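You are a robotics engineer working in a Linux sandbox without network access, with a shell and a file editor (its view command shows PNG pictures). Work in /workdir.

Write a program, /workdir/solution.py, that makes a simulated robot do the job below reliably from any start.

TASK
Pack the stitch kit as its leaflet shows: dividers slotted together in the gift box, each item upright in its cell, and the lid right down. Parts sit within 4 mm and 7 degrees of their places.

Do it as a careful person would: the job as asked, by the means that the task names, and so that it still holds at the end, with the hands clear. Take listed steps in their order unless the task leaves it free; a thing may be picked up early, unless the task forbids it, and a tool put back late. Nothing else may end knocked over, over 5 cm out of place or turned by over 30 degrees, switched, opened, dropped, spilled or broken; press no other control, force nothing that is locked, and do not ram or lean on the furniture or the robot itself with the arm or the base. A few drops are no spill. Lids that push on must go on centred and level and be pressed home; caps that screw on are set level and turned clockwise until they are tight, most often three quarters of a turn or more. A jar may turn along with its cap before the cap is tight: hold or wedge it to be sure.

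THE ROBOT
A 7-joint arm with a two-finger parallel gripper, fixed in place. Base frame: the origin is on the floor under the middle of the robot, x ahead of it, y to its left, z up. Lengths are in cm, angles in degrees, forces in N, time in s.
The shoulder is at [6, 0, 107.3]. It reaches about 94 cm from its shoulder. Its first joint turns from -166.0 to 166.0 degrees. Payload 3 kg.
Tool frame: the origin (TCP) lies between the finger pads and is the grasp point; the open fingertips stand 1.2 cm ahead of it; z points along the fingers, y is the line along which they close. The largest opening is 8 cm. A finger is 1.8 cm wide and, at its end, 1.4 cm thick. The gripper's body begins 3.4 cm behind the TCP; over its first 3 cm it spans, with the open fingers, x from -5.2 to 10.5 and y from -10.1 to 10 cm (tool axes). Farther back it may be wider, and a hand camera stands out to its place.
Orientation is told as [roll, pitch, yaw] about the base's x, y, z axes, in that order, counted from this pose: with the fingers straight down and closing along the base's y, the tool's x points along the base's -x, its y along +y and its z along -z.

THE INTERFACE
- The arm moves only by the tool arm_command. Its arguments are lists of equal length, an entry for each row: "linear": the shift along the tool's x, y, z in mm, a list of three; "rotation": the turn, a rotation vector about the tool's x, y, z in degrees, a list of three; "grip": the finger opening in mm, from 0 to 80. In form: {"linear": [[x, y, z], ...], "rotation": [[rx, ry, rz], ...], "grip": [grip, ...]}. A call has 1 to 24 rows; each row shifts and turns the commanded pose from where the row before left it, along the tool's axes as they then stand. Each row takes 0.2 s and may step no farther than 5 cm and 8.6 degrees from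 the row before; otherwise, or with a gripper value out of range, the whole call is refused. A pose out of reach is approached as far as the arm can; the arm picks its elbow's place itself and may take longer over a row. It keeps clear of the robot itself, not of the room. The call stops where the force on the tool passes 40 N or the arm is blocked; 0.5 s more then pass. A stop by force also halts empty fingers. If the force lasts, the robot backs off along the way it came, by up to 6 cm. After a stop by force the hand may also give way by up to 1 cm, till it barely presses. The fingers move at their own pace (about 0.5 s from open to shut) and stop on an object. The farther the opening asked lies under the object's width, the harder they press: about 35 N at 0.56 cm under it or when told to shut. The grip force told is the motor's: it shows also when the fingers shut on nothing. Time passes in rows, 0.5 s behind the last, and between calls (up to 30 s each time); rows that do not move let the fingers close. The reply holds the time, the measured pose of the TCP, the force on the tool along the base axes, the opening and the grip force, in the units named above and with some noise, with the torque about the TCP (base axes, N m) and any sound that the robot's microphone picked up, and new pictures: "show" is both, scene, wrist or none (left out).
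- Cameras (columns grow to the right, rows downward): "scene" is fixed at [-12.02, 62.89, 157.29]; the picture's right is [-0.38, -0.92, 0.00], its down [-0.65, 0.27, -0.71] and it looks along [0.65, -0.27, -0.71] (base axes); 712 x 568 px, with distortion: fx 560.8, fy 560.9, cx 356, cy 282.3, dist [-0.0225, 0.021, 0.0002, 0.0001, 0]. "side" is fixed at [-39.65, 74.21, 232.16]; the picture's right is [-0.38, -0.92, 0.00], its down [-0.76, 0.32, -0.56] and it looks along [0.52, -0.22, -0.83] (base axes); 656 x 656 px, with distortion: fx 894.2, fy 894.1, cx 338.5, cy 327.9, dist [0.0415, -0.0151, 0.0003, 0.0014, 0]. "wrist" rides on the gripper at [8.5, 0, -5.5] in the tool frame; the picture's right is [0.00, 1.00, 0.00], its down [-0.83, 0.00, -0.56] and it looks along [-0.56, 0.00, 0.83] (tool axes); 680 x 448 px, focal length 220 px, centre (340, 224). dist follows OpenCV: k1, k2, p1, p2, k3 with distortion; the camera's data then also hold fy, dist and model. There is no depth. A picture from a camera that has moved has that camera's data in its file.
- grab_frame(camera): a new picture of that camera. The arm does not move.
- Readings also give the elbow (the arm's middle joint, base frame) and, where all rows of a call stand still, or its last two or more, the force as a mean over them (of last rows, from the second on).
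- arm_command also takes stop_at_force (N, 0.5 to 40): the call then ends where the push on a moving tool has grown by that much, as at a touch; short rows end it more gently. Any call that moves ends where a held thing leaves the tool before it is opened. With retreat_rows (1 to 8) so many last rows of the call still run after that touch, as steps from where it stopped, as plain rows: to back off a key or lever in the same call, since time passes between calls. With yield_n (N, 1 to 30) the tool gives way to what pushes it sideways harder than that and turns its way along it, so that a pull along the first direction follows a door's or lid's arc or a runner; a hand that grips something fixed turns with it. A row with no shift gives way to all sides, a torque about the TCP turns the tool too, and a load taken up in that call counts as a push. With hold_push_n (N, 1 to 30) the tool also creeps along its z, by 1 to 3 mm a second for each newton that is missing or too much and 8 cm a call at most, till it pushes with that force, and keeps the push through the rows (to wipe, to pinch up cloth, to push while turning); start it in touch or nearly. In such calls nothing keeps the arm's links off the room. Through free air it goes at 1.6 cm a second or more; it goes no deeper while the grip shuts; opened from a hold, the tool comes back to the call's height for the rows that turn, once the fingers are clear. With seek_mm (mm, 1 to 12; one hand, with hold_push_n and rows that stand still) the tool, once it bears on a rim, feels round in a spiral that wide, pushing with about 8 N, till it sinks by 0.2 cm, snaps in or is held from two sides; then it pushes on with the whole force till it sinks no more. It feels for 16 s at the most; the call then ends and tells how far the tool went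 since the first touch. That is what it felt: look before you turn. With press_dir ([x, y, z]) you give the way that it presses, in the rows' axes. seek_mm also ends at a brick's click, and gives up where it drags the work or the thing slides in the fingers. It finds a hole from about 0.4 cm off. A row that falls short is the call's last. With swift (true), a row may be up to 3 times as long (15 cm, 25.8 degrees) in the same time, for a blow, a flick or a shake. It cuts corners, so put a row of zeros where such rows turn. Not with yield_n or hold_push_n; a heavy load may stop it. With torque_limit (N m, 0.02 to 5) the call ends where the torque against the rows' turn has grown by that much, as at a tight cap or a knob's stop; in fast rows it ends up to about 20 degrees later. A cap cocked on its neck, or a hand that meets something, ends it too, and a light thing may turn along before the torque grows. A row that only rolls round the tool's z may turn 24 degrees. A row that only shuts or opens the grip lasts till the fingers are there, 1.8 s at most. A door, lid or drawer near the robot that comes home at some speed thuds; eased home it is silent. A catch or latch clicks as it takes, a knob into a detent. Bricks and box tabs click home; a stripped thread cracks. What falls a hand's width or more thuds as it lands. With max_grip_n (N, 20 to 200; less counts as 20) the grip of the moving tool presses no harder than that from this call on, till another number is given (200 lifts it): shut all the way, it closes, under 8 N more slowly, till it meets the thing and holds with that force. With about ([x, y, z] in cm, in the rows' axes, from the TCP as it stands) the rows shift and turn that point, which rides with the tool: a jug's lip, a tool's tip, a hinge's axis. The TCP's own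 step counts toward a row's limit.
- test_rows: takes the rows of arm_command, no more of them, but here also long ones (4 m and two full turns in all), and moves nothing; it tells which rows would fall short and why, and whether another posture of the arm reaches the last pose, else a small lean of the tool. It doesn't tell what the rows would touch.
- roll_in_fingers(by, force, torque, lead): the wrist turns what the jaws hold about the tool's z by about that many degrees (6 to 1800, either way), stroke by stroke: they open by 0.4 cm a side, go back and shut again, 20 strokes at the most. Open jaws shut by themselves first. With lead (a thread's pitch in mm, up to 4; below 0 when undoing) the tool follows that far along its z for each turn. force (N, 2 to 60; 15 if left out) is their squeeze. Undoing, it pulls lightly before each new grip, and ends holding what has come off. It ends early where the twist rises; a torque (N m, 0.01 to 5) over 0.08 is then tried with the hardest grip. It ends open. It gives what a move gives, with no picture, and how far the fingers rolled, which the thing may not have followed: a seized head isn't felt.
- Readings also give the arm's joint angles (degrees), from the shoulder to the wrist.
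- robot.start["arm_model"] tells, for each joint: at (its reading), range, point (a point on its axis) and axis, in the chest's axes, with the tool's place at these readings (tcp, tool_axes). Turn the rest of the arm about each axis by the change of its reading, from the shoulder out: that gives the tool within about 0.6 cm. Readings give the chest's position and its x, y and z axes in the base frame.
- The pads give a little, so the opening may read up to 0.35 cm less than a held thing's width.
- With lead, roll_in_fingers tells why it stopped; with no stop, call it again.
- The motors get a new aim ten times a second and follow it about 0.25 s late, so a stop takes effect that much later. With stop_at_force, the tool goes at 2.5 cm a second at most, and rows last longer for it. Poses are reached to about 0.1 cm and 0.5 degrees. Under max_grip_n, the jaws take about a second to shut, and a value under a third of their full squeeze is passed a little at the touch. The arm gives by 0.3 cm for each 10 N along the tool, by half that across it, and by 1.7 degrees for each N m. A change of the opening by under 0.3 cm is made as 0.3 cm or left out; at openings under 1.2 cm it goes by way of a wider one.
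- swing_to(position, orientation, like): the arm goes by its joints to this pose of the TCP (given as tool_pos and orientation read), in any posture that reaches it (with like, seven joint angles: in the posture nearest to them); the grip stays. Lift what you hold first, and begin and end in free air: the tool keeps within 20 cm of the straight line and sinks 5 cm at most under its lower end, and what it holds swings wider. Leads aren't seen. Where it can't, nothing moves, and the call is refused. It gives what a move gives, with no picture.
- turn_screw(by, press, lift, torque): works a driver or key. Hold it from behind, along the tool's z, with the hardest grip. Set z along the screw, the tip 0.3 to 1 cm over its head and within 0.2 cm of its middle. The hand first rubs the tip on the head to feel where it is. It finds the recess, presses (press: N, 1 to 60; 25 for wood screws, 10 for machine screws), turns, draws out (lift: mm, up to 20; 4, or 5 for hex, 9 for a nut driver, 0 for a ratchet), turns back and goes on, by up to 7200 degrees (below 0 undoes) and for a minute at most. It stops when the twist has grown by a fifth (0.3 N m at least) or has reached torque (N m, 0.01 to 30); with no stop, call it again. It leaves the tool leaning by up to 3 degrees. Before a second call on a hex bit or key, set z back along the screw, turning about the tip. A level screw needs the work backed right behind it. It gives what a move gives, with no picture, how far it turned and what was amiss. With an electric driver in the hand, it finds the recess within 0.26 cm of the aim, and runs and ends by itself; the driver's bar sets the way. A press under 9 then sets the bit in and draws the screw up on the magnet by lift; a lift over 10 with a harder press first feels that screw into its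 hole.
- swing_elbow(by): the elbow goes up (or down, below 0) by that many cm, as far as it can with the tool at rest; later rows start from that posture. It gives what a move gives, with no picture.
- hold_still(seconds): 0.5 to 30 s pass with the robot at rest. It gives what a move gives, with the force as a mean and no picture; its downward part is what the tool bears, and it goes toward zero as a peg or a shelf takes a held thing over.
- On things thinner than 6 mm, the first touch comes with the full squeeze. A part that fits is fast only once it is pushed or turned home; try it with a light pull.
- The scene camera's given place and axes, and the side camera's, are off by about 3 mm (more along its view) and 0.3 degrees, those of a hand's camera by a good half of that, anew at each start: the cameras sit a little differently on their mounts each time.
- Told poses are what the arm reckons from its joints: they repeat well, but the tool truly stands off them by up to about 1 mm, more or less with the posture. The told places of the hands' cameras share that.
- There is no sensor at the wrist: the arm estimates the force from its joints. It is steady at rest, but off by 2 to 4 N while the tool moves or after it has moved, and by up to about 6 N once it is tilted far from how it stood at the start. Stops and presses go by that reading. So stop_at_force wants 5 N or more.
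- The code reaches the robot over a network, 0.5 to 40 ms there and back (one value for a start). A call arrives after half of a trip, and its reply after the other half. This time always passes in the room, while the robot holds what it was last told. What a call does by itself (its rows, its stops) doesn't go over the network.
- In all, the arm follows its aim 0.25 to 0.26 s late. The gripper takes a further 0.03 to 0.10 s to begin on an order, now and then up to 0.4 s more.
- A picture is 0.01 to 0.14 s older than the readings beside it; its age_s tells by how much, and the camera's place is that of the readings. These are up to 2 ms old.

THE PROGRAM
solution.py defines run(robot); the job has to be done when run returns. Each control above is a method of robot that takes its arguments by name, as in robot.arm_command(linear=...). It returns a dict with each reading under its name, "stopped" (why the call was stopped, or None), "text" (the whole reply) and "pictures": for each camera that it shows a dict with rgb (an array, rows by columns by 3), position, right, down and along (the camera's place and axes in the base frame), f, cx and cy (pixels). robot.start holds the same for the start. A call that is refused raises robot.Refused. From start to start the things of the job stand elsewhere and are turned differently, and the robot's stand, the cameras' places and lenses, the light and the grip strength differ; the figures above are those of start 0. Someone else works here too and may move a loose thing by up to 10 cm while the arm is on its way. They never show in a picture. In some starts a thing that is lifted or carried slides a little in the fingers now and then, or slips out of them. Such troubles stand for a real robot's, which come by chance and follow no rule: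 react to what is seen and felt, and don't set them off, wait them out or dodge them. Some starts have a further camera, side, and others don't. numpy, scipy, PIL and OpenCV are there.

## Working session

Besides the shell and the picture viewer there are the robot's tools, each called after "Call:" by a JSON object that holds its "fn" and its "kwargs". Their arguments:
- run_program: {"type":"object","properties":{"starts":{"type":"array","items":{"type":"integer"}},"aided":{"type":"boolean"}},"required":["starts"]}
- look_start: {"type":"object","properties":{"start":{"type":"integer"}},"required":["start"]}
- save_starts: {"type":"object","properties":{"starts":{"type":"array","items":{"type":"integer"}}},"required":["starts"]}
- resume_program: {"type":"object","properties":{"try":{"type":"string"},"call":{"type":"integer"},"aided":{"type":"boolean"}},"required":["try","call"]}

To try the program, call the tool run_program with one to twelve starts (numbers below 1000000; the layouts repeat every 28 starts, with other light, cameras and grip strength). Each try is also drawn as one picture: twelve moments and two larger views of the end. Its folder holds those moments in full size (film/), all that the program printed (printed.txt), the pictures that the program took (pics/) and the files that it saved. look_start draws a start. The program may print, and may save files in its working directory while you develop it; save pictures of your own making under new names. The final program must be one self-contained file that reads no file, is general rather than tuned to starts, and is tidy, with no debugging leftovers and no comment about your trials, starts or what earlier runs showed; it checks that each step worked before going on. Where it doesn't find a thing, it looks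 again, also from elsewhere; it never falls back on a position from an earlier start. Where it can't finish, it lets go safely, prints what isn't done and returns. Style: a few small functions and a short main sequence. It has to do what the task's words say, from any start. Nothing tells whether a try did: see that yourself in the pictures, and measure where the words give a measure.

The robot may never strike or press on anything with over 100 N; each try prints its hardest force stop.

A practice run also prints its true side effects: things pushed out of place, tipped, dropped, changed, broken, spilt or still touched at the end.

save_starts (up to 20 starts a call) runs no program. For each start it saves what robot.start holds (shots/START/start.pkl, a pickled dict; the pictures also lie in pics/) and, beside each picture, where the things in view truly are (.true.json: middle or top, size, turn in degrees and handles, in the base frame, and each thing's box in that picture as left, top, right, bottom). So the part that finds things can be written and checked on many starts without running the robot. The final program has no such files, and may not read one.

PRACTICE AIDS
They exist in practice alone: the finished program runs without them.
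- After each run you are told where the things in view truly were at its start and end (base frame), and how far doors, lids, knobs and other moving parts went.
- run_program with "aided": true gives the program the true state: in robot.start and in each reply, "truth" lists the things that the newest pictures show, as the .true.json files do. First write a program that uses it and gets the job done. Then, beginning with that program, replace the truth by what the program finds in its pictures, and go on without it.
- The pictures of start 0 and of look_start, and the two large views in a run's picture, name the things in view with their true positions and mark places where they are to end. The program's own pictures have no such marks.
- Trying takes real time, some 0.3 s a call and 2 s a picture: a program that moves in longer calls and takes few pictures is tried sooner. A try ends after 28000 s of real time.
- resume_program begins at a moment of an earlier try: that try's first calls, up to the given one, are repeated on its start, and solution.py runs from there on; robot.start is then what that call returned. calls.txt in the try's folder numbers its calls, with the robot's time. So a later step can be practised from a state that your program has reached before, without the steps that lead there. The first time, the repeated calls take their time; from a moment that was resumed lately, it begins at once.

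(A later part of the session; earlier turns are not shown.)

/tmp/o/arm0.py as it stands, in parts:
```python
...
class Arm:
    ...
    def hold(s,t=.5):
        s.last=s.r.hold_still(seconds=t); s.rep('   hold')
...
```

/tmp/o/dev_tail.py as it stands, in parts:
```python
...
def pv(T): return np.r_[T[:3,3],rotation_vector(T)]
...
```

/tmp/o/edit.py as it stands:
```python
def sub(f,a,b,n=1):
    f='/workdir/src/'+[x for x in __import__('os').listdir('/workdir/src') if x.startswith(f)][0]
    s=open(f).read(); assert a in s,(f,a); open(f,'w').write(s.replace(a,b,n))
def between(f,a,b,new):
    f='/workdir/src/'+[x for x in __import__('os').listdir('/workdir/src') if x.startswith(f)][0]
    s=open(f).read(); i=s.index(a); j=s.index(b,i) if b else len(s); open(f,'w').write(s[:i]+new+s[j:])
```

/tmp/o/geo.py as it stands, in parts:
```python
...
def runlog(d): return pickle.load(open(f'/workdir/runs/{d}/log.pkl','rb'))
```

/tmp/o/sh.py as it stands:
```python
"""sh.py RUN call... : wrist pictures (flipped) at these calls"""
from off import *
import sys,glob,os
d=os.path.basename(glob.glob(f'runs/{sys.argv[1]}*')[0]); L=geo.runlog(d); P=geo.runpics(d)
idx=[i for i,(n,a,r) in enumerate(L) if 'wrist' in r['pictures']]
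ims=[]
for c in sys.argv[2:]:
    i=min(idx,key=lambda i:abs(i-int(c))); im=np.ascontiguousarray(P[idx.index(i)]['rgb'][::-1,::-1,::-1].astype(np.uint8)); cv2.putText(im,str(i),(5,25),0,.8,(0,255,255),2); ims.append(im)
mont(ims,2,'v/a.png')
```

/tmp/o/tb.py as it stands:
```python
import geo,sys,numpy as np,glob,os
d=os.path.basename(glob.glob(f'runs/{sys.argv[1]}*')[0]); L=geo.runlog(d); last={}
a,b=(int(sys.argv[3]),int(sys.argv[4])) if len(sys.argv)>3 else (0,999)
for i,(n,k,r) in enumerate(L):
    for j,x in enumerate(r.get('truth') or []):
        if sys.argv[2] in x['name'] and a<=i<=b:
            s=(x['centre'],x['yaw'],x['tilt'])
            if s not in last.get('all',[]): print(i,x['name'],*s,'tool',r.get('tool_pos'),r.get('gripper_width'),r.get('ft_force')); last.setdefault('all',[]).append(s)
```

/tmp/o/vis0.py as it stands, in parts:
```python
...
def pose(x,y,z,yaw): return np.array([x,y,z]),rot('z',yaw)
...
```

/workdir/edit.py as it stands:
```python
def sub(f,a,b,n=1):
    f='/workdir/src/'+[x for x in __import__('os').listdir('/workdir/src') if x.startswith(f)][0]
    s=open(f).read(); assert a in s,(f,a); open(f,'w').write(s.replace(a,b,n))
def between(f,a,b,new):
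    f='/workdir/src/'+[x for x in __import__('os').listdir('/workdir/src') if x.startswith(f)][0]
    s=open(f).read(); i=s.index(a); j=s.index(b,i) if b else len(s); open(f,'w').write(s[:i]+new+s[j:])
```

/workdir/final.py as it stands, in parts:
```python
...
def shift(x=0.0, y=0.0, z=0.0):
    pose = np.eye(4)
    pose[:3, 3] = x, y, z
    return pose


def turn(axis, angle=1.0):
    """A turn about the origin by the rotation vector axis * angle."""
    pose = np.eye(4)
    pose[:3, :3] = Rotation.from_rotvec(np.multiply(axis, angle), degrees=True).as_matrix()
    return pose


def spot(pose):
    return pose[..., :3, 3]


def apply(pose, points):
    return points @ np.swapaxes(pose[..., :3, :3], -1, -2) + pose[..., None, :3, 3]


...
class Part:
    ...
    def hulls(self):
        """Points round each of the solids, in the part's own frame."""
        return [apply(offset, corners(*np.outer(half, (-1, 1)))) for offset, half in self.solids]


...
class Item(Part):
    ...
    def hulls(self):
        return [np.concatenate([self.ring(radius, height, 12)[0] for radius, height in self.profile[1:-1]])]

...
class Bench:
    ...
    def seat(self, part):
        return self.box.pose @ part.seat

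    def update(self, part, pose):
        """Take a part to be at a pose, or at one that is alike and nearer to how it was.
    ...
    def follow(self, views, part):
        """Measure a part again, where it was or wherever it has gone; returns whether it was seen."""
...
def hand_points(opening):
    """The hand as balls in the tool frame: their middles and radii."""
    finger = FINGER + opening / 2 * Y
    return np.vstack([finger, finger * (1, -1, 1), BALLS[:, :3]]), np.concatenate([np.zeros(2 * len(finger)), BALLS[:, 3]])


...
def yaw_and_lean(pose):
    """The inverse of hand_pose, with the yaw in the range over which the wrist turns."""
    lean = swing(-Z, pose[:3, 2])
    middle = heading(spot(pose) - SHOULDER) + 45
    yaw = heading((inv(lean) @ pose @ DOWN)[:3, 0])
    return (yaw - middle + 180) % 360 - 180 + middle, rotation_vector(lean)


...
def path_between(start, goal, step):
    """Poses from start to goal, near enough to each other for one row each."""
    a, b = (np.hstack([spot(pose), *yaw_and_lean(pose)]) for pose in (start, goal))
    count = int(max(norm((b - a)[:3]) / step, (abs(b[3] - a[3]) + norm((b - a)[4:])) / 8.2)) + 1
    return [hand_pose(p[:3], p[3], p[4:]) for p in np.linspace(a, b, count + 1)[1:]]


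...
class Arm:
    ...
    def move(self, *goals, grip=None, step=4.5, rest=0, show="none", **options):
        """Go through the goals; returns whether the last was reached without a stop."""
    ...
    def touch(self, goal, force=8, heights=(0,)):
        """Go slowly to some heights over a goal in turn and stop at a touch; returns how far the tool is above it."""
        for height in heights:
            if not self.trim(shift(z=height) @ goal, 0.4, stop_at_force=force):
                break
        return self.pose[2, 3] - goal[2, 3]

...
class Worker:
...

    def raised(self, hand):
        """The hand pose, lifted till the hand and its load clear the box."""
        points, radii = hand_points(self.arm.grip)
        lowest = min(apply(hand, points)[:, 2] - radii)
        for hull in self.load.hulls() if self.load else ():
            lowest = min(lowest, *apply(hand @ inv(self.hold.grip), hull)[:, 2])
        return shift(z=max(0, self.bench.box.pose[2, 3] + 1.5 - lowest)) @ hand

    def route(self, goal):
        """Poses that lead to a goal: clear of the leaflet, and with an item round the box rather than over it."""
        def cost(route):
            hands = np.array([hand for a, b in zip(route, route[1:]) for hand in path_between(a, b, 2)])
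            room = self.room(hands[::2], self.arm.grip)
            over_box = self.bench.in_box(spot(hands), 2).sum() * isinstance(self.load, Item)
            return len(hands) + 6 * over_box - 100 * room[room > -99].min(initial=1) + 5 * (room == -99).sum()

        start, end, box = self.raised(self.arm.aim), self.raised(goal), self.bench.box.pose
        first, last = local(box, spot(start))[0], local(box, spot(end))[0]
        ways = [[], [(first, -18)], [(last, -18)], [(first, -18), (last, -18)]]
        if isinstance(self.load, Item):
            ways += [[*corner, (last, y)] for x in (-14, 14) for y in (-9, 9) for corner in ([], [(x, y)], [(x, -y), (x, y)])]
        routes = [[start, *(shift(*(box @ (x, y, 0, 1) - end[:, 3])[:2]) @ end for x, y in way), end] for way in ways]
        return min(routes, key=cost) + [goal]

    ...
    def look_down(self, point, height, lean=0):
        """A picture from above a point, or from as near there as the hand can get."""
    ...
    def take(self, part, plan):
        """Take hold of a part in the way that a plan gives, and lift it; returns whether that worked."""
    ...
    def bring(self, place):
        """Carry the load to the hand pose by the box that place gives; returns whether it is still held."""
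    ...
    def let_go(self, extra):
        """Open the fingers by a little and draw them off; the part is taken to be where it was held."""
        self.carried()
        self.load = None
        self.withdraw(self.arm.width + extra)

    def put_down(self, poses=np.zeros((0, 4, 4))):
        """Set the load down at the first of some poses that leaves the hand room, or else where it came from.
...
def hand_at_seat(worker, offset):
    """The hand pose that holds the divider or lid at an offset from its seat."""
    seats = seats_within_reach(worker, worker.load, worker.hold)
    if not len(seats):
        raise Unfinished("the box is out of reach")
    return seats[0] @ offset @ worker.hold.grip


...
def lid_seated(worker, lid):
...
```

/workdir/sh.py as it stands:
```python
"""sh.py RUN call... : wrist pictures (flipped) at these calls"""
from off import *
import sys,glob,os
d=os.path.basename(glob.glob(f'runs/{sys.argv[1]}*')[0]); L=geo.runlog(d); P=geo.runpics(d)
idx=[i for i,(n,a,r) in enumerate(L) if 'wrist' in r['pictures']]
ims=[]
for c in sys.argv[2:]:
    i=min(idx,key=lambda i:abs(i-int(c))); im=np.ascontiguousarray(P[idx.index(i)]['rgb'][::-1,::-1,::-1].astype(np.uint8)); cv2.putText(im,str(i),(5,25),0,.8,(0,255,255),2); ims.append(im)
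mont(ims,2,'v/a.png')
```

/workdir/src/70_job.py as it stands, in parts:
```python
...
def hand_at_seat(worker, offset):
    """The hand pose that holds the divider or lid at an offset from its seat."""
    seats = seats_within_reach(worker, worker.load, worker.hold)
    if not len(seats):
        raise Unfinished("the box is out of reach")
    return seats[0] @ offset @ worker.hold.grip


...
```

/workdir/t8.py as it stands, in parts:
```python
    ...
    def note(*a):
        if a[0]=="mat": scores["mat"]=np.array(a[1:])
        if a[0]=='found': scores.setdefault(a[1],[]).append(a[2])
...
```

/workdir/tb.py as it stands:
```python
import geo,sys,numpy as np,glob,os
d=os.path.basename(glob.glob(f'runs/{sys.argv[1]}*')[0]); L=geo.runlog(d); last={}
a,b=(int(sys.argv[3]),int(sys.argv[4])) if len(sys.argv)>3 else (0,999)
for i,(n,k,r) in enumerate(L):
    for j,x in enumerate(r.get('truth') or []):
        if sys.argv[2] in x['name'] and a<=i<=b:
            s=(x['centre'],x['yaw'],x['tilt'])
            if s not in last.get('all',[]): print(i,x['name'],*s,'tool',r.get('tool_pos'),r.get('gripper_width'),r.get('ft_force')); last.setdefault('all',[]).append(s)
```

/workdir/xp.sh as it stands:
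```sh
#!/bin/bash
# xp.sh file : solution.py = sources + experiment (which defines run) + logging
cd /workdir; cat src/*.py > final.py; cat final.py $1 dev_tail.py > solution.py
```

Call:
{"fn": "run_program", "kwargs": {"starts": [0,4,6,12,1,2], "aided": true}}

```text
start 0: the program ran to its end; ended at 90 s after 25 calls; force stops 0; side effects: none; picture: runs/025_start0/film.png
truly, at the start (base frame, cm): teal gift box middle [63.3, 42.1, 77.2], turned -45.0 degrees; long divider middle [53.7, 32.5, 76.4], turned -45.0 degrees; short divider middle [69.3, 23.3, 76.4], turned 45.0 degrees; short divider middle [73.0, 19.6, 76.4], turned 45.0 degrees; short divider middle [76.7, 16.0, 76.4], turned 45.0 degrees; short divider middle [80.3, 12.3, 76.4], turned 45.0 degrees; red thread spool middle [63.7, 30.3, 76.8], turned 31.0 degrees; yellow thread spool middle [46.0, 72.6, 76.8], turned 8.0 degrees; green thread spool middle [26.0, 54.6, 76.8], turned 156.0 degrees; blue thread spool middle [58.1, 33.6, 76.8], turned -69.0 degrees; purple thread spool middle [29.0, 63.5, 76.8], turned -6.0 degrees; black thread spool middle [37.0, 69.2, 76.8], turned 80.0 degrees; pink bead pot middle [49.4, 68.2, 76.7], turned 0.0 degrees; brass thimble middle [33.8, 45.8, 76.0], turned 31.0 degrees; orange tape measure middle [56.2, 66.8, 75.7], turned -137.0 degrees; silver pin tin middle [52.9, 61.5, 75.7], turned 139.0 degrees
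truly, at the end (base frame, cm): teal gift box middle [63.0, 42.1, 77.2], turned -45.0 degrees; long divider middle [53.7, 32.5, 76.4], turned -45.0 degrees; short divider middle [69.3, 23.3, 76.4], turned 45.0 degrees; short divider middle [73.0, 19.6, 76.4], turned 45.0 degrees; short divider middle [76.7, 16.0, 76.4], turned 45.0 degrees; short divider middle [80.3, 12.3, 76.4], turned 45.0 degrees; red thread spool middle [63.7, 30.3, 76.8], turned 31.0 degrees; yellow thread spool middle [46.0, 72.6, 76.8], turned 8.0 degrees; green thread spool middle [26.0, 54.6, 76.8], turned 156.0 degrees; blue thread spool middle [58.1, 33.6, 76.8], turned -69.0 degrees; purple thread spool middle [29.0, 63.5, 76.8], turned -6.0 degrees; black thread spool middle [37.0, 69.2, 76.8], turned 80.0 degrees; pink bead pot middle [49.4, 68.2, 76.7], turned 0.0 degrees; brass thimble middle [33.8, 45.8, 76.0], turned 31.0 degrees; orange tape measure middle [56.2, 66.8, 75.7], turned -137.0 degrees; silver pin tin middle [52.9, 61.5, 75.7], turned 139.0 degrees
lid ok

start 4: the program ran to its end; ended at 92 s after 27 calls; force stops 0; side effects: none; picture: runs/025_start4/film.png
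truly, at the start (base frame, cm): teal gift box middle [63.3, 27.9, 77.2], turned -45.0 degrees; long divider middle [53.7, 18.4, 76.4], turned -45.0 degrees; short divider middle [69.3, 9.2, 76.4], turned 45.0 degrees; short divider middle [73.0, 5.5, 76.4], turned 45.0 degrees; short divider middle [76.7, 1.8, 76.4], turned 45.0 degrees; short divider middle [80.3, -1.9, 76.4], turned 45.0 degrees; red thread spool middle [56.9, 60.3, 75.4], turned -43.0 degrees; yellow thread spool middle [40.2, 55.6, 76.8], turned -72.0 degrees; green thread spool middle [58.8, 48.8, 76.8], turned 157.0 degrees; blue thread spool middle [68.4, 13.3, 76.8], turned 147.0 degrees; purple thread spool middle [26.9, 45.4, 76.8], turned -139.0 degrees; black thread spool middle [43.4, 51.5, 76.8], turned -7.0 degrees; pink bead pot middle [48.4, 55.4, 76.7], turned -14.0 degrees; brass thimble middle [46.6, 32.4, 76.0], turned -32.0 degrees; orange tape measure middle [41.5, 40.5, 75.7], turned -160.0 degrees; silver pin tin middle [32.7, 46.7, 75.7], turned -172.0 degrees
truly, at the end (base frame, cm): teal gift box middle [62.6, 26.9, 77.2], turned -50.0 degrees; long divider middle [53.7, 18.4, 76.4], turned -45.0 degrees; short divider middle [69.3, 9.2, 76.4], turned 45.0 degrees; short divider middle [73.0, 5.5, 76.4], turned 45.0 degrees; short divider middle [76.7, 1.8, 76.4], turned 45.0 degrees; short divider middle [80.3, -1.9, 76.4], turned 45.0 degrees; red thread spool middle [56.9, 60.3, 75.4], turned -43.0 degrees; yellow thread spool middle [40.2, 55.6, 76.8], turned -72.0 degrees; green thread spool middle [58.8, 48.8, 76.8], turned 157.0 degrees; blue thread spool middle [68.4, 13.4, 76.8], turned 147.0 degrees; purple thread spool middle [26.9, 45.4, 76.8], turned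 -139.0 degrees; black thread spool middle [43.4, 51.5, 76.8], turned -7.0 degrees; pink bead pot middle [48.4, 55.4, 76.7], turned -14.0 degrees; brass thimble middle [46.6, 32.4, 76.0], turned -32.0 degrees; orange tape measure middle [41.5, 40.5, 75.7], turned -160.0 degrees; silver pin tin middle [32.7, 46.7, 75.7], turned -172.0 degrees
lid ok

start 6: the program ran to its end; ended at 105 s after 28 calls; force stops 0; side effects: none; picture: runs/025_start6/film.png
truly, at the start (base frame, cm): teal gift box middle [56.2, 49.1, 77.2], turned -45.0 degrees; long divider middle [46.7, 39.6, 76.4], turned -45.0 degrees; short divider middle [62.2, 30.4, 76.4], turned 45.0 degrees; short divider middle [65.9, 26.7, 76.4], turned 45.0 degrees; short divider middle [69.6, 23.1, 76.4], turned 45.0 degrees; short divider middle [73.3, 19.4, 76.4], turned 45.0 degrees; red thread spool middle [34.2, 79.1, 76.8], turned 126.0 degrees; yellow thread spool middle [34.0, 70.4, 76.8], turned -104.0 degrees; green thread spool middle [41.2, 81.2, 76.8], turned 92.0 degrees; blue thread spool middle [43.6, 50.4, 76.8], turned -43.0 degrees; purple thread spool middle [46.2, 45.0, 76.8], turned 22.0 degrees; black thread spool middle [31.6, 57.8, 76.8], turned -169.0 degrees; pink bead pot middle [38.0, 53.2, 76.7], turned -159.0 degrees; brass thimble middle [48.9, 31.8, 76.0], turned 136.0 degrees; orange tape measure middle [29.9, 51.4, 75.7], turned 1.0 degrees; silver pin tin middle [16.9, 61.3, 75.5], turned -136.0 degrees
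truly, at the end (base frame, cm): teal gift box middle [55.1, 47.5, 77.2], turned -52.0 degrees; long divider middle [46.7, 39.6, 76.4], turned -45.0 degrees; short divider middle [62.2, 30.4, 76.4], turned 45.0 degrees; short divider middle [65.9, 26.7, 76.4], turned 45.0 degrees; short divider middle [69.6, 23.1, 76.4], turned 45.0 degrees; short divider middle [73.3, 19.4, 76.4], turned 45.0 degrees; red thread spool middle [34.2, 79.1, 76.8], turned 126.0 degrees; yellow thread spool middle [34.0, 70.4, 76.8], turned -104.0 degrees; green thread spool middle [41.2, 81.2, 76.8], turned 92.0 degrees; blue thread spool middle [43.3, 50.2, 76.8], turned -41.0 degrees; purple thread spool middle [46.2, 45.0, 76.8], turned 22.0 degrees; black thread spool middle [31.6, 57.8, 76.8], turned -169.0 degrees; pink bead pot middle [38.0, 53.2, 76.7], turned -159.0 degrees; brass thimble middle [48.9, 31.8, 76.0], turned 136.0 degrees; orange tape measure middle [29.9, 51.4, 75.7], turned 1.0 degrees; silver pin tin middle [16.9, 61.3, 75.5], turned -136.0 degrees
lid ok

start 12: the program ran to its end; ended at 93 s after 25 calls; force stops 0; side effects: none; picture: runs/025_start12/film.png
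truly, at the start (base frame, cm): teal gift box middle [66.8, 38.5, 77.2], turned -45.0 degrees; long divider middle [57.0, 28.5, 76.4], turned -44.0 degrees; short divider middle [72.7, 19.5, 76.4], turned 46.0 degrees; short divider middle [76.4, 15.9, 76.4], turned 46.0 degrees; short divider middle [80.1, 12.2, 76.4], turned 46.0 degrees; short divider middle [83.8, 8.6, 76.4], turned 46.0 degrees; red thread spool middle [66.4, 27.3, 76.8], turned 126.0 degrees; yellow thread spool middle [40.3, 56.5, 76.8], turned 172.0 degrees; green thread spool middle [59.4, 58.5, 76.8], turned 85.0 degrees; blue thread spool middle [47.1, 45.4, 76.8], turned 72.0 degrees; purple thread spool middle [28.5, 53.7, 76.8], turned -141.0 degrees; black thread spool middle [51.0, 67.8, 76.8], turned 164.0 degrees; pink bead pot middle [36.3, 63.0, 76.7], turned -9.0 degrees; brass thimble middle [53.7, 51.2, 76.0], turned -139.0 degrees; orange tape measure middle [43.5, 49.9, 75.7], turned 107.0 degrees; silver pin tin middle [39.2, 43.0, 75.7], turned -159.0 degrees
truly, at the end (base frame, cm): teal gift box middle [66.7, 38.3, 77.2], turned -45.0 degrees; long divider middle [57.0, 28.5, 76.4], turned -44.0 degrees; short divider middle [72.7, 19.5, 76.4], turned 46.0 degrees; short divider middle [76.4, 15.9, 76.4], turned 46.0 degrees; short divider middle [80.1, 12.2, 76.4], turned 46.0 degrees; short divider middle [83.8, 8.6, 76.4], turned 46.0 degrees; red thread spool middle [66.4, 27.3, 76.8], turned 126.0 degrees; yellow thread spool middle [40.3, 56.5, 76.8], turned 172.0 degrees; green thread spool middle [59.4, 58.5, 76.8], turned 85.0 degrees; blue thread spool middle [47.1, 45.4, 76.8], turned 72.0 degrees; purple thread spool middle [28.5, 53.7, 76.8], turned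 -141.0 degrees; black thread spool middle [51.0, 67.8, 76.8], turned 164.0 degrees; pink bead pot middle [36.3, 63.0, 76.7], turned -9.0 degrees; brass thimble middle [53.7, 51.2, 76.0], turned -139.0 degrees; orange tape measure middle [43.5, 49.9, 75.7], turned 107.0 degrees; silver pin tin middle [39.2, 43.0, 75.7], turned -159.0 degrees
lid ok

start 1: the program ran to its end; ended at 96 s after 27 calls; force stops 0; side effects: none; picture: runs/025_start1/film.png
truly, at the start (base frame, cm): teal gift box middle [49.1, 42.1, 77.2], turned -45.0 degrees; long divider middle [39.6, 32.5, 76.4], turned -45.0 degrees; short divider middle [55.2, 23.3, 76.4], turned 45.0 degrees; short divider middle [58.8, 19.7, 76.4], turned 45.0 degrees; short divider middle [62.5, 16.0, 76.4], turned 45.0 degrees; short divider middle [66.2, 12.3, 76.4], turned 45.0 degrees; red thread spool middle [20.8, 69.9, 76.8], turned -65.0 degrees; yellow thread spool middle [35.6, 30.9, 76.8], turned 26.0 degrees; green thread spool middle [15.6, 60.1, 76.8], turned -59.0 degrees; blue thread spool middle [46.1, 31.5, 76.8], turned -85.0 degrees; purple thread spool middle [21.4, 61.4, 76.8], turned 11.0 degrees; black thread spool middle [31.7, 54.5, 76.8], turned -54.0 degrees; pink bead pot middle [25.2, 73.0, 76.7], turned -85.0 degrees; brass thimble middle [27.4, 52.4, 76.0], turned 157.0 degrees; orange tape measure middle [29.0, 34.8, 75.4], turned 14.0 degrees; silver pin tin middle [36.5, 74.8, 75.7], turned 103.0 degrees
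truly, at the end (base frame, cm): teal gift box middle [49.2, 42.1, 77.2], turned -45.0 degrees; long divider middle [39.6, 32.5, 76.4], turned -45.0 degrees; short divider middle [55.2, 23.3, 76.4], turned 45.0 degrees; short divider middle [58.8, 19.7, 76.4], turned 45.0 degrees; short divider middle [62.5, 16.0, 76.4], turned 45.0 degrees; short divider middle [66.2, 12.3, 76.4], turned 45.0 degrees; red thread spool middle [20.8, 69.9, 76.8], turned -64.0 degrees; yellow thread spool middle [35.6, 30.9, 76.8], turned 26.0 degrees; green thread spool middle [15.6, 60.1, 76.8], turned -58.0 degrees; blue thread spool middle [46.1, 31.5, 76.8], turned -85.0 degrees; purple thread spool middle [21.4, 61.4, 76.8], turned 11.0 degrees; black thread spool middle [31.7, 54.5, 76.8], turned -54.0 degrees; pink bead pot middle [25.2, 73.0, 76.7], turned -85.0 degrees; brass thimble middle [27.4, 52.4, 76.0], turned 157.0 degrees; orange tape measure middle [29.0, 34.8, 75.4], turned 14.0 degrees; silver pin tin middle [36.5, 74.8, 75.7], turned 103.0 degrees
lid ok

start 2: the program ran to its end; ended at 91 s after 26 calls; force stops 0; side effects: none; picture: runs/025_start2/film.png
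truly, at the start (base frame, cm): teal gift box middle [59.8, 38.5, 77.2], turned -45.0 degrees; long divider middle [49.9, 28.6, 76.4], turned -44.0 degrees; short divider middle [65.6, 19.6, 76.4], turned 46.0 degrees; short divider middle [69.3, 15.9, 76.4], turned 46.0 degrees; short divider middle [73.0, 12.3, 76.4], turned 46.0 degrees; short divider middle [76.7, 8.7, 76.4], turned 46.0 degrees; red thread spool middle [40.2, 67.5, 76.8], turned -160.0 degrees; yellow thread spool middle [23.2, 54.8, 76.8], turned -149.0 degrees; green thread spool middle [35.7, 44.9, 76.8], turned 20.0 degrees; blue thread spool middle [74.7, 37.5, 76.8], turned -137.0 degrees; purple thread spool middle [32.1, 62.4, 76.8], turned 151.0 degrees; black thread spool middle [37.1, 60.7, 76.8], turned 127.0 degrees; pink bead pot middle [44.5, 57.7, 76.7], turned -177.0 degrees; brass thimble middle [51.5, 64.5, 76.0], turned 96.0 degrees; orange tape measure middle [25.2, 46.1, 75.7], turned 138.0 degrees; silver pin tin middle [41.3, 52.3, 75.7], turned 121.0 degrees
truly, at the end (base frame, cm): teal gift box middle [59.9, 38.6, 77.2], turned -45.0 degrees; long divider middle [49.9, 28.6, 76.4], turned -44.0 degrees; short divider middle [65.6, 19.6, 76.4], turned 46.0 degrees; short divider middle [69.3, 15.9, 76.4], turned 46.0 degrees; short divider middle [73.0, 12.3, 76.4], turned 46.0 degrees; short divider middle [76.7, 8.7, 76.4], turned 46.0 degrees; red thread spool middle [40.2, 67.5, 76.8], turned -160.0 degrees; yellow thread spool middle [23.2, 54.8, 76.8], turned -149.0 degrees; green thread spool middle [35.7, 44.9, 76.8], turned 20.0 degrees; blue thread spool middle [74.7, 37.5, 76.8], turned -137.0 degrees; purple thread spool middle [32.1, 62.4, 76.8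], turned 151.0 degrees; black thread spool middle [37.1, 60.7, 76.8], turned 127.0 degrees; pink bead pot middle [44.5, 57.7, 76.7], turned -177.0 degrees; brass thimble middle [51.5, 64.5, 76.0], turned 96.0 degrees; orange tape measure middle [25.2, 46.1, 75.7], turned 138.0 degrees; silver pin tin middle [41.3, 52.3, 75.7], turned 121.0 degrees
lid ok
```

```bash
cd /workdir; for d in runs/025_*; do echo == $d; grep -v found $d/notes.txt | cut -c1-200 | tail -22; done
```

```text
== runs/025_start0
[3] calibrated 0.98 [ 0.06 -0.14 -0.   -0.02  0.    0.04]
[9] mat 0.60
[9] box [ 63.36  42.09  79.46  -0.    -0.   -45.18] mat [ 0.03 -1.52 -4.6   0.   -0.    0.04] [40. 17.] leaflet [-10.62  21.79  -5.5    0.    -0.    -5.17] [1.   1.05 1.22]
[10] follow gift box 0.85 [-0.03 -0.06  0.06  0.   -0.   -0.08]
[10]    then 0.85 [-0.03 -0.06  0.06  0.   -0.   -0.08]
[10] lid plan [  0.6    2.66   1.15   0.    23.49 178.46]
[11] follow lid 0.82 [ 0.01 -0.01 -0.04  0.   -0.   -0.18]
[11] lid plan [  0.6    2.66   1.15   0.    23.49 178.46]
[13] take lid 0.03 [  0.6    2.66   1.15   0.    23.49 178.46] [ 84.7   26.76  77.95  66.58 159.64  21.02]
[14] closed 7.38
[16] held lid 0.27 0.74 [-0.25 -0.05 -0.07  0.83  0.13 -0.03] 
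[16] follow gift box 0.69 [ 0.12 -0.03 -0.    0.    0.   -0.1 ]
[16]    then 0.69 [ 0.12 -0.03 -0.    0.    0.   -0.1 ]
[19] hooked 0.04 [0.6, -1.9, -0.9]
[21] STOP stopped in row 5: the force on the tool changed by as much as was asked; the commanded pose now lies on the row's line, as far along as the tool got F=[0.3, -3.7, 0.4] z=[60.68, 40.63, 81.06
[21] lid -0.01 [ 0.02  0.03  0.02  0.23 -0.06 -0.04]
[22] STOP stopped in row 5: the force on the tool changed by as much as was asked; the commanded pose now lies on the row's line, as far along as the tool got F=[-1.3, -4.9, 2.3] z=[60.68, 40.63, 81.0
[22] pressed -0.04
[25] lid on 0.82 [-0.33 -0.12 -0.03 -0.3  -0.05  0.07]
== runs/025_start1
[3] calibrated 0.98 [ 0.11 -0.12  0.17 -0.06 -0.    0.07]
[9] mat 0.61
[9] box [ 49.15  41.99  79.57   0.     0.   -45.  ] mat [-0.02 -1.52 -4.6  -0.   -0.   -0.02] [40. 17.] leaflet [-3.56 23.8  -5.5  -0.   -0.   -0.96] [1.   1.07 1.29]
[10] follow gift box 0.81 [-0.   -0.01  0.01 -0.   -0.    0.03]
[10]    then 0.81 [-0.   -0.01  0.01 -0.   -0.    0.03]
[10] lid plan [  0.    0.    1.4   0.   -0.  180. ]
[11] follow lid 0.68 [-0.07 -0.01 -0.03 -0.   -0.   -0.04]
[11] lid plan [ 0.   0.   1.4  0.  -0.   0. ]
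[14] take lid 0.08 [ 0.   0.   1.4  0.  -0.   0. ] [ 72.88  28.18  78.27 166.3  -68.87  -0.  ]
[15] closed 2.16
[18] held lid 0.27 0.52 [-0.01  0.09  0.17  0.65 -0.72  0.35] 
[18] follow gift box 0.64 [-0.   -0.01  0.   -0.   -0.    0.02]
[18]    then 0.64 [-0.   -0.01  0.   -0.   -0.    0.02]
[21] hooked -0.03 [0.1, -0.7, 1.0]
[23] STOP stopped in row 5: the force on the tool changed by as much as was asked; the commanded pose now lies on the row's line, as far along as the tool got F=[0.3, -0.5, 1.3] z=[49.23, 42.04, 81.31
[23] lid 0.16 [ 0.08  0.02 -0.16 -0.36 -0.41  0.08]
[24] STOP stopped in row 4: the force on the tool changed by as much as was asked; the commanded pose now lies on the row's line, as far along as the tool got F=[-1.8, -3.2, 7.2] z=[49.22, 42.03, 81.3
[24] pressed 0.16
[27] lid on 0.82 [ 0.07  0.1  -0.02 -0.48 -0.03 -0.53]
== runs/025_start12
[3] calibrated 0.97 [ 0.19 -0.03 -0.15 -0.07 -0.    0.09]
[9] mat 0.57
[9] box [ 66.77  38.39  79.51  -0.     0.   -44.93] mat [-0.02 -2.07 -4.6  -0.    0.    0.53] [40. 17.] leaflet [-3.2  21.   -5.5  -0.    0.    5.39] [1.   1.07 1.2 ]
[10] follow gift box 0.80 [ 0.    0.06  0.03 -0.   -0.    0.09]
[10]    then 0.80 [ 0.    0.06  0.03 -0.   -0.    0.09]
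[10] lid plan [  0.     2.66   1.15 -14.78  23.86  -3.14]
[11] follow lid 0.77 [ 0.04 -0.06 -0.06  0.    0.    0.26]
[11] lid plan [  0.     2.66   1.15 -14.78  23.86  -3.14]
[13] take lid 0.01 [  0.     2.66   1.15 -14.78  23.86  -3.14] [  88.32   22.68   77.93 -155.84   68.57  -41.95]
[14] closed 7.44
[16] held lid 0.27 0.65 [ 0.14 -0.11 -0.2   0.81  0.06 -0.36] 
[16] follow gift box 0.71 [-0.07 -0.27 -0.    0.   -0.    0.14]
[16]    then 0.71 [-0.07 -0.27 -0.    0.   -0.    0.14]
[19] hooked -0.03 [-0.1, 1.4, 1.3]
[21] lid -0.18 [-0.1   0.03  0.14 -0.14  0.07 -0.17]
[22] STOP stopped in row 4: the force on the tool changed by as much as was asked; the commanded pose now lies on the row's line, as far along as the tool got F=[-2.7, 1.6, 6.8] z=[64.81, 36.37, 80.97
[22] pressed -0.19
[25] lid on 0.84 [   0.1    -0.17   -0.07   -0.08   -0.78 -179.9 ]
== runs/025_start2
[3] calibrated 0.98 [ 0.06  0.11  0.13  0.01 -0.   -0.02]
[9] mat 0.60
[9] box [ 59.78  38.59  79.5   -0.     0.   -44.95] mat [-0.11 -2.   -4.6   0.    0.    0.64] [40. 17.] leaflet [-2.83 21.93 -5.5   0.    0.    1.78] [1.   1.09 1.27]
[10] follow gift box 0.86 [ 0.05 -0.04  0.02  0.   -0.    0.12]
[10]    then 0.86 [ 0.05 -0.04  0.02  0.   -0.    0.12]
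[10] lid plan [ 0.    0.    1.63  0.   16.    0.  ]
[11] follow lid 0.82 [-0.03  0.1  -0.03  0.   -0.    0.15]
[11] lid plan [ 0.    0.    1.63  0.   16.    0.  ]
[13] take lid 0.04 [ 0.    0.    1.63  0.   16.    0.  ] [ 83.15  24.74  78.42 159.85 -64.93  22.47]
[14] closed 2.16
[17] held lid 0.27 0.68 [ 0.05  0.01  0.07 -0.01 -0.22 -0.15] 
[17] follow gift box 0.85 [-0.02 -0.01  0.03  0.   -0.    0.07]
[17]    then 0.85 [-0.02 -0.01  0.03  0.   -0.    0.07]
[20] hooked -0.01 [1.8, 1.9, 2.0]
[22] STOP stopped in row 5: the force on the tool changed by as much as was asked; the commanded pose now lies on the row's line, as far along as the tool got F=[3.1, 2.0, 2.5] z=[59.94, 38.61, 81.27]
[22] lid -0.10 [-0.08  0.03  0.08  0.   -0.02  0.02]
[23] STOP stopped in row 5: the force on the tool changed by as much as was asked; the commanded pose now lies on the row's line, as far along as the tool got F=[1.7, 2.7, 1.5] z=[60.0, 38.59, 81.25]
[23] pressed -0.12
[26] lid on 0.83 [ 0.01  0.26 -0.02 -0.18  0.03  0.38]
== runs/025_start4
[3] calibrated 0.98 [ 0.08 -0.1  -0.03 -0.   -0.   -0.  ]
[9] mat 0.62
[9] box [ 63.37  27.79  79.5   -0.    -0.   -45.04] mat [-0.02 -1.49 -4.6  -0.   -0.   -0.02] [40. 17.] leaflet [ 1.91 23.01 -5.5  -0.   -0.    7.89] [1.   1.01 1.04]
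[10] follow gift box 0.82 [-0.05 -0.01 -0.02  0.   -0.   -0.02]
[10]    then 0.82 [-0.05 -0.01 -0.02  0.   -0.   -0.02]
[10] lid plan [  0.     2.66   1.15   0.    23.49 178.46]
[11] follow lid 0.78 [ 0.   -0.04 -0.09  0.   -0.   -0.04]
[11] lid plan [  0.     2.66   1.15   0.    23.49 178.46]
[13] take lid 0.06 [  0.     2.66   1.15   0.    23.49 178.46] [ 85.12  12.17  77.94  66.33 159.76  21.03]
[14] closed 7.45
[17] held lid 0.27 0.76 [-0.24 -0.06  0.   -2.11  1.87 -1.12] 
[17] follow gift box 0.10 [-0.32 -0.9  -0.   -0.   -0.   -0.33]
[17]    then 0.57 [ -0.03  -1.62  -0.     0.     0.   175.03]
[18] held lid 0.27 0.77 [-0.   -0.   -0.    0.01 -0.02  0.02] 
[18] follow gift box 0.56 [ 0.03  0.02 -0.   -0.   -0.   -0.04]
[18]    then 0.56 [ 0.03  0.02 -0.   -0.   -0.   -0.04]
[21] hooked -0.05 [-0.2, -1.1, -1.5]
[23] STOP stopped in row 6: the force on the tool changed by as much as was asked; the commanded pose now lies on the row's line, as far along as the tool got F=[-0.9, -0.7, -1.0] z=[64.54, 28.47, 81.
[23] lid -0.08 [ 0.   -0.11  0.05  0.21  0.09  0.31]
[24] STOP stopped in row 5: the force on the tool changed by as much as was asked; the commanded pose now lies on the row's line, as far along as the tool got F=[-1.2, -0.5, -0.7] z=[64.62, 28.55, 80.
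[24] pressed -0.10
[27] lid on 0.84 [ 0.26  0.49 -0.   -0.41 -0.16 -0.11]
== runs/025_start6
[3] calibrated 0.97 [-0.04 -0.06  0.17  0.02  0.   -0.04]
[10] mat 0.60
[10] box [ 56.26  49.14  79.59  -0.    -0.   -44.91] mat [-0.08 -1.47 -4.6  -0.   -0.   -0.06] [40. 17.] leaflet [-7.41 23.47 -5.5  -0.   -0.   10.33] [1.   1.06 1.18]
[11] follow gift box 0.85 [ 0.01 -0.01 -0.04  0.   -0.   -0.07]
[11]    then 0.85 [ 0.01 -0.01 -0.04  0.   -0.   -0.07]
[11] lid plan [  0.     2.66   1.15   0.    23.49 178.46]
[12] follow lid 0.81 [-0.15  0.08 -0.07  0.    0.    0.  ]
[12] lid plan [  0.     2.66   1.15   0.    23.49 178.46]
[14] take lid 0.00 [  0.     2.66   1.15   0.    23.49 178.46] [ 78.08  33.41  77.98  66.2  159.83  21.04]
[15] closed 7.36
[18] held lid 0.27 0.74 [-0.2  -0.09 -0.07 -4.41  1.79 -0.92] 
[18] follow gift box 0.06 [-0.4  -1.    0.   -0.    0.    0.91]
[18]    then 0.42 [  0.18  -2.38   0.02   0.     0.   173.41]
[19] held lid 0.27 0.76 [-0.01 -0.   -0.01  0.02 -0.06  0.03] 
[19] follow gift box 0.64 [-0.04 -0.01  0.02  0.    0.    0.02]
[19]    then 0.64 [-0.04 -0.01  0.02  0.    0.    0.02]
[22] hooked 0.01 [0.3, 2.0, -0.2]
[24] lid -0.19 [-0.03 -0.07  0.18  0.22  0.12  0.21]
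[25] STOP stopped in row 5: the force on the tool changed by as much as was asked; the commanded pose now lies on the row's line, as far along as the tool got F=[-2.0, -0.9, 4.2] z=[57.07, 49.09, 81.1
[25] pressed -0.19
[28] lid on 0.84 [ 0.22  0.43 -0.06 -0.18 -0.07 -0.11]
```

```bash
cd /workdir; python tb.py 025_start4 box; python tb.py 025_start6 box; python - <<'E'
import geo,numpy as np
for d in ('025_start4','025_start6','025_start0'):
    L=geo.runlog(d)
    for i,(n,k,r) in enumerate(L):
        if 13<=i<=19: print(d,i,n,len(k.get('grip',[])),r.get('tool_pos'),r.get('orientation'),r.get('gripper_width'),r.get('ft_force'))
E
python sh.py 025_start6 12 18 19 28
```

```text
0 teal gift box [63.3, 27.9, 77.2] -45.0 0 tool [29.13, 47.78, 110.93] 7.99 [0.0, 0.0, 0.0]
16 teal gift box [62.2, 26.8, 77.2] -50.0 0 tool [58.14, 18.41, 84.43] 7.37 [1.0, -0.3, -1.5]
22 teal gift box [62.5, 26.9, 77.2] -50.0 0 tool [64.47, 28.52, 82.15] 7.37 [0.2, -0.3, -1.4]
24 teal gift box [62.6, 26.9, 77.2] -50.0 0 tool [64.62, 28.55, 80.99] 7.34 [-1.2, -0.5, -0.7]
0 teal gift box [56.2, 49.1, 77.2] -45.0 0 tool [43.9, 29.44, 112.36] 8.0 [0.0, 0.0, 0.0]
17 teal gift box [54.7, 47.3, 77.2] -51.0 0 tool [51.1, 39.63, 84.41] 7.22 [0.0, 1.3, -2.0]
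23 teal gift box [54.9, 47.4, 77.2] -52.0 0 tool [56.92, 49.02, 82.33] 7.2 [-0.4, 1.8, 0.0]
24 teal gift box [55.0, 47.4, 77.2] -52.0 0 tool [56.98, 49.03, 81.16] 7.2 [-1.5, -0.9, 5.6]
25 teal gift box [55.1, 47.5, 77.2] -52.0 0 tool [57.07, 49.09, 81.16] 7.2 [-2.0, -0.9, 4.2]
025_start4 13 arm_command 14 [85.16, 12.22, 78.0] [15.3, -0.3, -45.3] 7.99 [-0.9, -0.1, -0.4]
025_start4 14 arm_command 3 [85.2, 12.23, 78.05] [15.3, 0.0, -45.2] 7.45 [-0.3, -0.7, -0.1]
025_start4 15 arm_command 3 [85.12, 12.21, 81.54] [15.2, 0.1, -45.2] 7.45 [-1.1, -0.1, -1.8]
025_start4 16 arm_command 24 [58.14, 18.41, 84.43] [10.8, 4.2, 114.5] 7.37 [1.0, -0.3, -1.5]
025_start4 17 arm_command 6 [54.65, 19.24, 84.52] [14.8, 0.0, 134.6] 7.37 [0.6, -0.4, -1.5]
025_start4 18 arm_command 5 [52.88, 18.85, 84.58] [12.6, 1.6, 130.8] 7.37 [0.2, -1.9, -2.0]
025_start4 19 arm_command 7 [63.97, 28.01, 84.41] [7.7, 2.0, 130.7] 7.37 [0.0, 0.1, -0.7]
025_start6 13 arm_command 3 [77.22, 32.58, 82.36] [15.1, 0.0, -45.1] 8.0 [-1.3, 1.6, -1.0]
025_start6 14 arm_command 14 [78.03, 33.38, 77.98] [15.1, 0.0, -45.1] 8.0 [-1.0, 1.5, 1.8]
025_start6 15 arm_command 3 [78.03, 33.37, 78.0] [15.1, 0.0, -45.1] 7.36 [-1.4, 1.6, 1.2]
025_start6 16 arm_command 3 [78.02, 33.41, 81.45] [15.1, 0.0, -45.1] 7.36 [0.1, -0.2, -2.5]
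025_start6 17 arm_command 24 [51.1, 39.63, 84.41] [10.9, 4.1, 114.2] 7.22 [0.0, 1.3, -2.0]
025_start6 18 arm_command 6 [47.53, 40.47, 84.5] [15.2, 0.1, 134.7] 7.22 [0.8, 0.7, -2.0]
025_start6 19 arm_command 6 [45.17, 39.58, 84.77] [10.6, 1.7, 129.2] 7.22 [0.3, 0.8, -2.2]
025_start0 13 arm_command 14 [84.66, 26.68, 77.98] [15.0, 0.0, -45.6] 7.99 [0.1, -3.5, -1.9]
025_start0 14 arm_command 3 [84.69, 26.68, 78.03] [15.2, 0.0, -45.1] 7.38 [0.8, -3.6, -1.5]
025_start0 15 arm_command 3 [84.59, 26.63, 81.45] [15.1, 0.0, -45.1] 7.38 [1.3, -2.7, -2.6]
025_start0 16 arm_command 12 [50.3, 29.89, 84.56] [14.9, 0.1, -45.2] 7.38 [0.9, -1.1, -1.3]
025_start0 17 arm_command 7 [61.18, 41.04, 84.39] [10.7, 0.0, -45.3] 7.38 [0.3, -1.4, -1.4]
025_start0 18 arm_command 4 [61.18, 41.08, 83.8] [11.0, 0.2, -45.3] 7.38 [0.7, -1.6, -1.0]
025_start0 19 arm_command 5 [61.27, 41.12, 82.85] [10.8, 0.0, -45.3] 7.34 [0.6, -1.9, -0.9]
```

View /workdir/v/a.png

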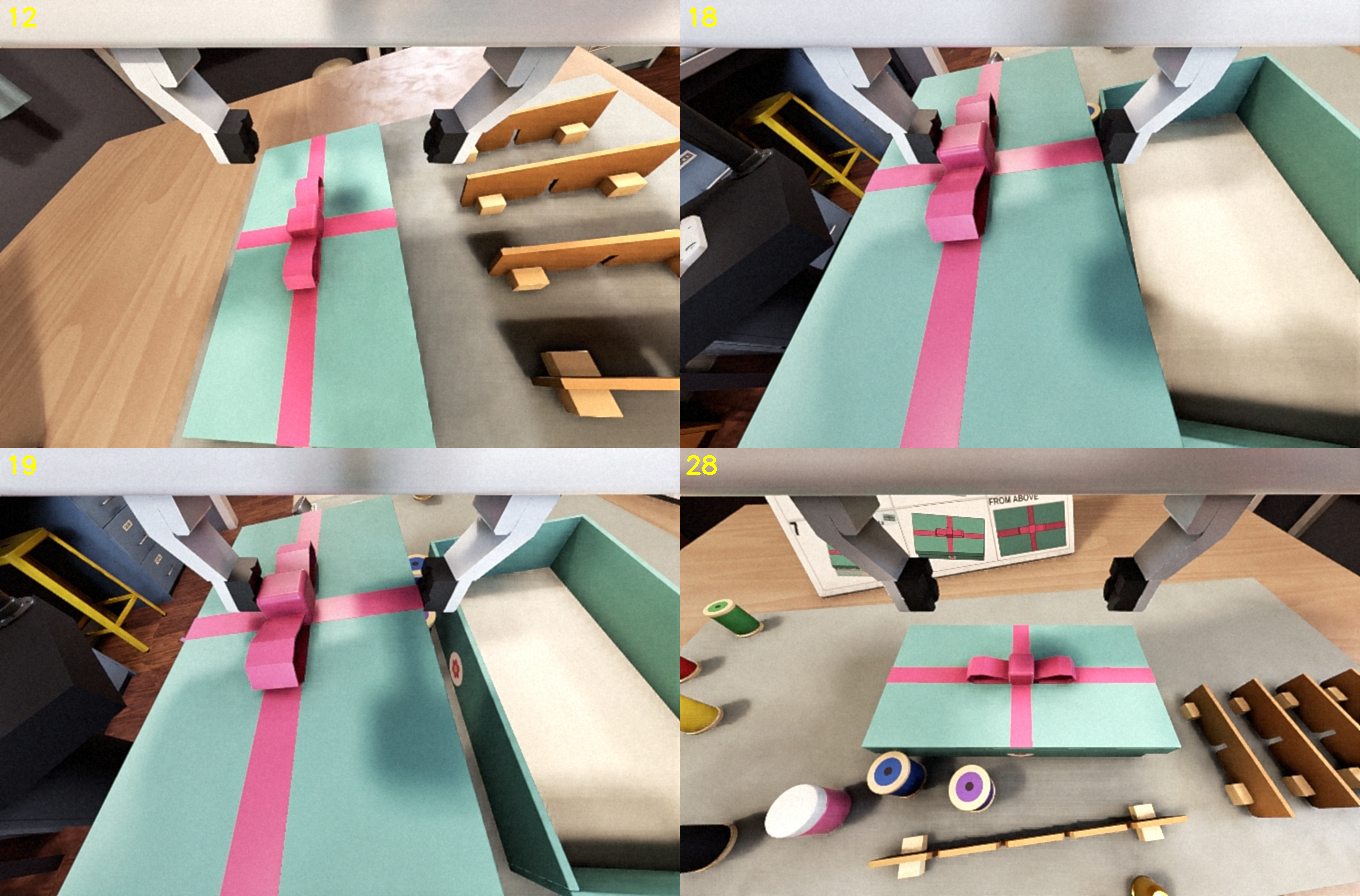

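```bash
cd /workdir; python - <<'E'
from edit import *
between('60','    def raised(self, hand):','    def route(self, goal):','''    def headroom(self, hand):
        """How high a hand pose keeps the hand and its load above the box."""
        points, radii = hand_points(self.arm.grip)
        lowest = min(apply(hand, points)[:, 2] - radii)
        for hull in self.load.hulls() if self.load else ():
            lowest = min(lowest, *apply(hand @ inv(self.hold.grip), hull)[:, 2])
        return lowest - self.bench.box.pose[2, 3]

    def raised(self, hand):
        return shift(z=max(0, 1.5 - self.headroom(hand))) @ hand

''')
sub('60','''        start, end, box = self.raised(self.arm.aim), self.raised(goal), self.bench.box.pose
''','''        start, end, box = self.raised(self.arm.aim), self.raised(goal), self.bench.box.pose
        dip = 1.2 - min(self.headroom(hand) for hand in path_between(start, end, 50))
        start, end = shift(z=max(dip, 0)) @ np.array([start, end])
''')
sub('70','''    return seats[0] @ offset @ worker.hold.grip
''','''    yaw = yaw_and_lean(worker.arm.aim)[0]
    return min(seats @ offset @ worker.hold.grip, key=lambda hand: abs(yaw_and_lean(hand)[0] - yaw))
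''')
sub('70','''"""The hand pose that holds the divider or lid at an offset from its seat."""''','''"""The hand pose that holds the divider or lid at an offset from its seat, the way round that needs less turning."""''')
E
sed -n '/^def place_lid/,/^def lid_seated/p' src/70_job.py
```

```text
def place_lid(worker, lid):
    """Hook one long wall of the lid over the rim, draw it up to the box, level the lid and press it home.

    Past the held lid the box shows only at a slant, so it is measured from above beforehand.
    """
    def hand(y, z, roll=0):
        return hand_at_seat(worker, shift(x, y, z) @ turn(X, roll))

    arm, bench, box = worker.arm, worker.bench, worker.bench.box
    bench.follow([worker.look_down(spot(box.pose), 14)], box)
    from_above, x = box.pose, 0
    if not worker.take(lid, lid_plan):
        return
    for x in (0, 0.2, -0.2):
        if not worker.bring(lambda: shift(*-15 * box.pose[:3, 1]) @ hand(0, 3.5)):
            return
        if x == 0 and norm(spot(box.pose - from_above)) < 0.6:
            bench.update(box, from_above)
        arm.move(hand(-0.3, 3.5), hand(-0.5, 3, 5), rest=2)
        left = arm.touch(hand(-0.5, 1.5, 5), 10, (1, 0))
        note("hooked", left, arm.reply["ft_force"])
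        if left < 0.25:
            arm.move(hand(0.05, 1.5, 5), hand(0.15, 1, 0), step=0.2, stop_at_force=10)
            left = arm.touch(hand(0.15, 0), 10, [-0.5])
            note("lid", left, pv(inv(hand(0.15, 0)) @ arm.pose))
            if left < 0.6:
                left = arm.touch(hand(0.15, 0), 22, [-1.5])
                note("pressed", left)
                worker.let_go(1.2)
                return
        arm.move(shift(z=2.5) @ arm.aim, step=1)
    worker.put_down()


def lid_seated(worker, lid):
```

```bash
cd /workdir; python - <<'E'
from edit import *
between('70','def place_lid(worker, lid):','def lid_seated(','''def press_on(worker, aside):
    """Hook one long wall of the held lid over the rim, level the lid and press it; returns whether it went down."""
    def hand(y, z, roll=0):
        return hand_at_seat(worker, shift(aside, y, z) @ turn(X, roll))

    arm = worker.arm
    arm.move(hand(-0.3, 3.5), hand(-0.5, 3, 5), rest=2)
    if arm.touch(hand(-0.5, 1.5, 5), 10, (1, 0)) > 0.25:
        return False
    arm.move(hand(0.05, 1.5, 5), hand(0.15, 1), step=0.2, stop_at_force=10)
    left = arm.touch(hand(0.15, 0), 10, [-0.5])
    note("lid", left, pv(inv(hand(0.15, 0)) @ arm.pose))
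    return left < 0.6 and arm.touch(hand(0.15, 0), 22, [-1.5]) < 0.6


def place_lid(worker, lid):
    """Past the held lid the box shows only at a slant, so it is measured from above beforehand."""
    arm, bench, box = worker.arm, worker.bench, worker.bench.box
    bench.follow([worker.look_down(spot(box.pose), 14)], box)
    from_above = box.pose
    if not worker.take(lid, lid_plan):
        return
    for aside in (0, 0.2, -0.2):
        if not worker.bring(lambda: shift(*-15 * box.pose[:3, 1]) @ hand_at_seat(worker, shift(z=3.5))):
            return
        if aside == 0 and norm(spot(box.pose - from_above)) < 0.6:
            bench.update(box, from_above)
        if press_on(worker, aside):
            worker.let_go(1.2)
            return
        arm.move(shift(z=2.5) @ arm.aim, step=1)
    worker.put_down()


''')
E
./xp.sh x_drop.py; python -c "import solution"; export OMP_NUM_THREADS=1 OPENBLAS_NUM_THREADS=1; (timeout 570 python t8.py 021 022 > t8.out 2>&1 &) ; sleep 1
```

```text
(no output)
```

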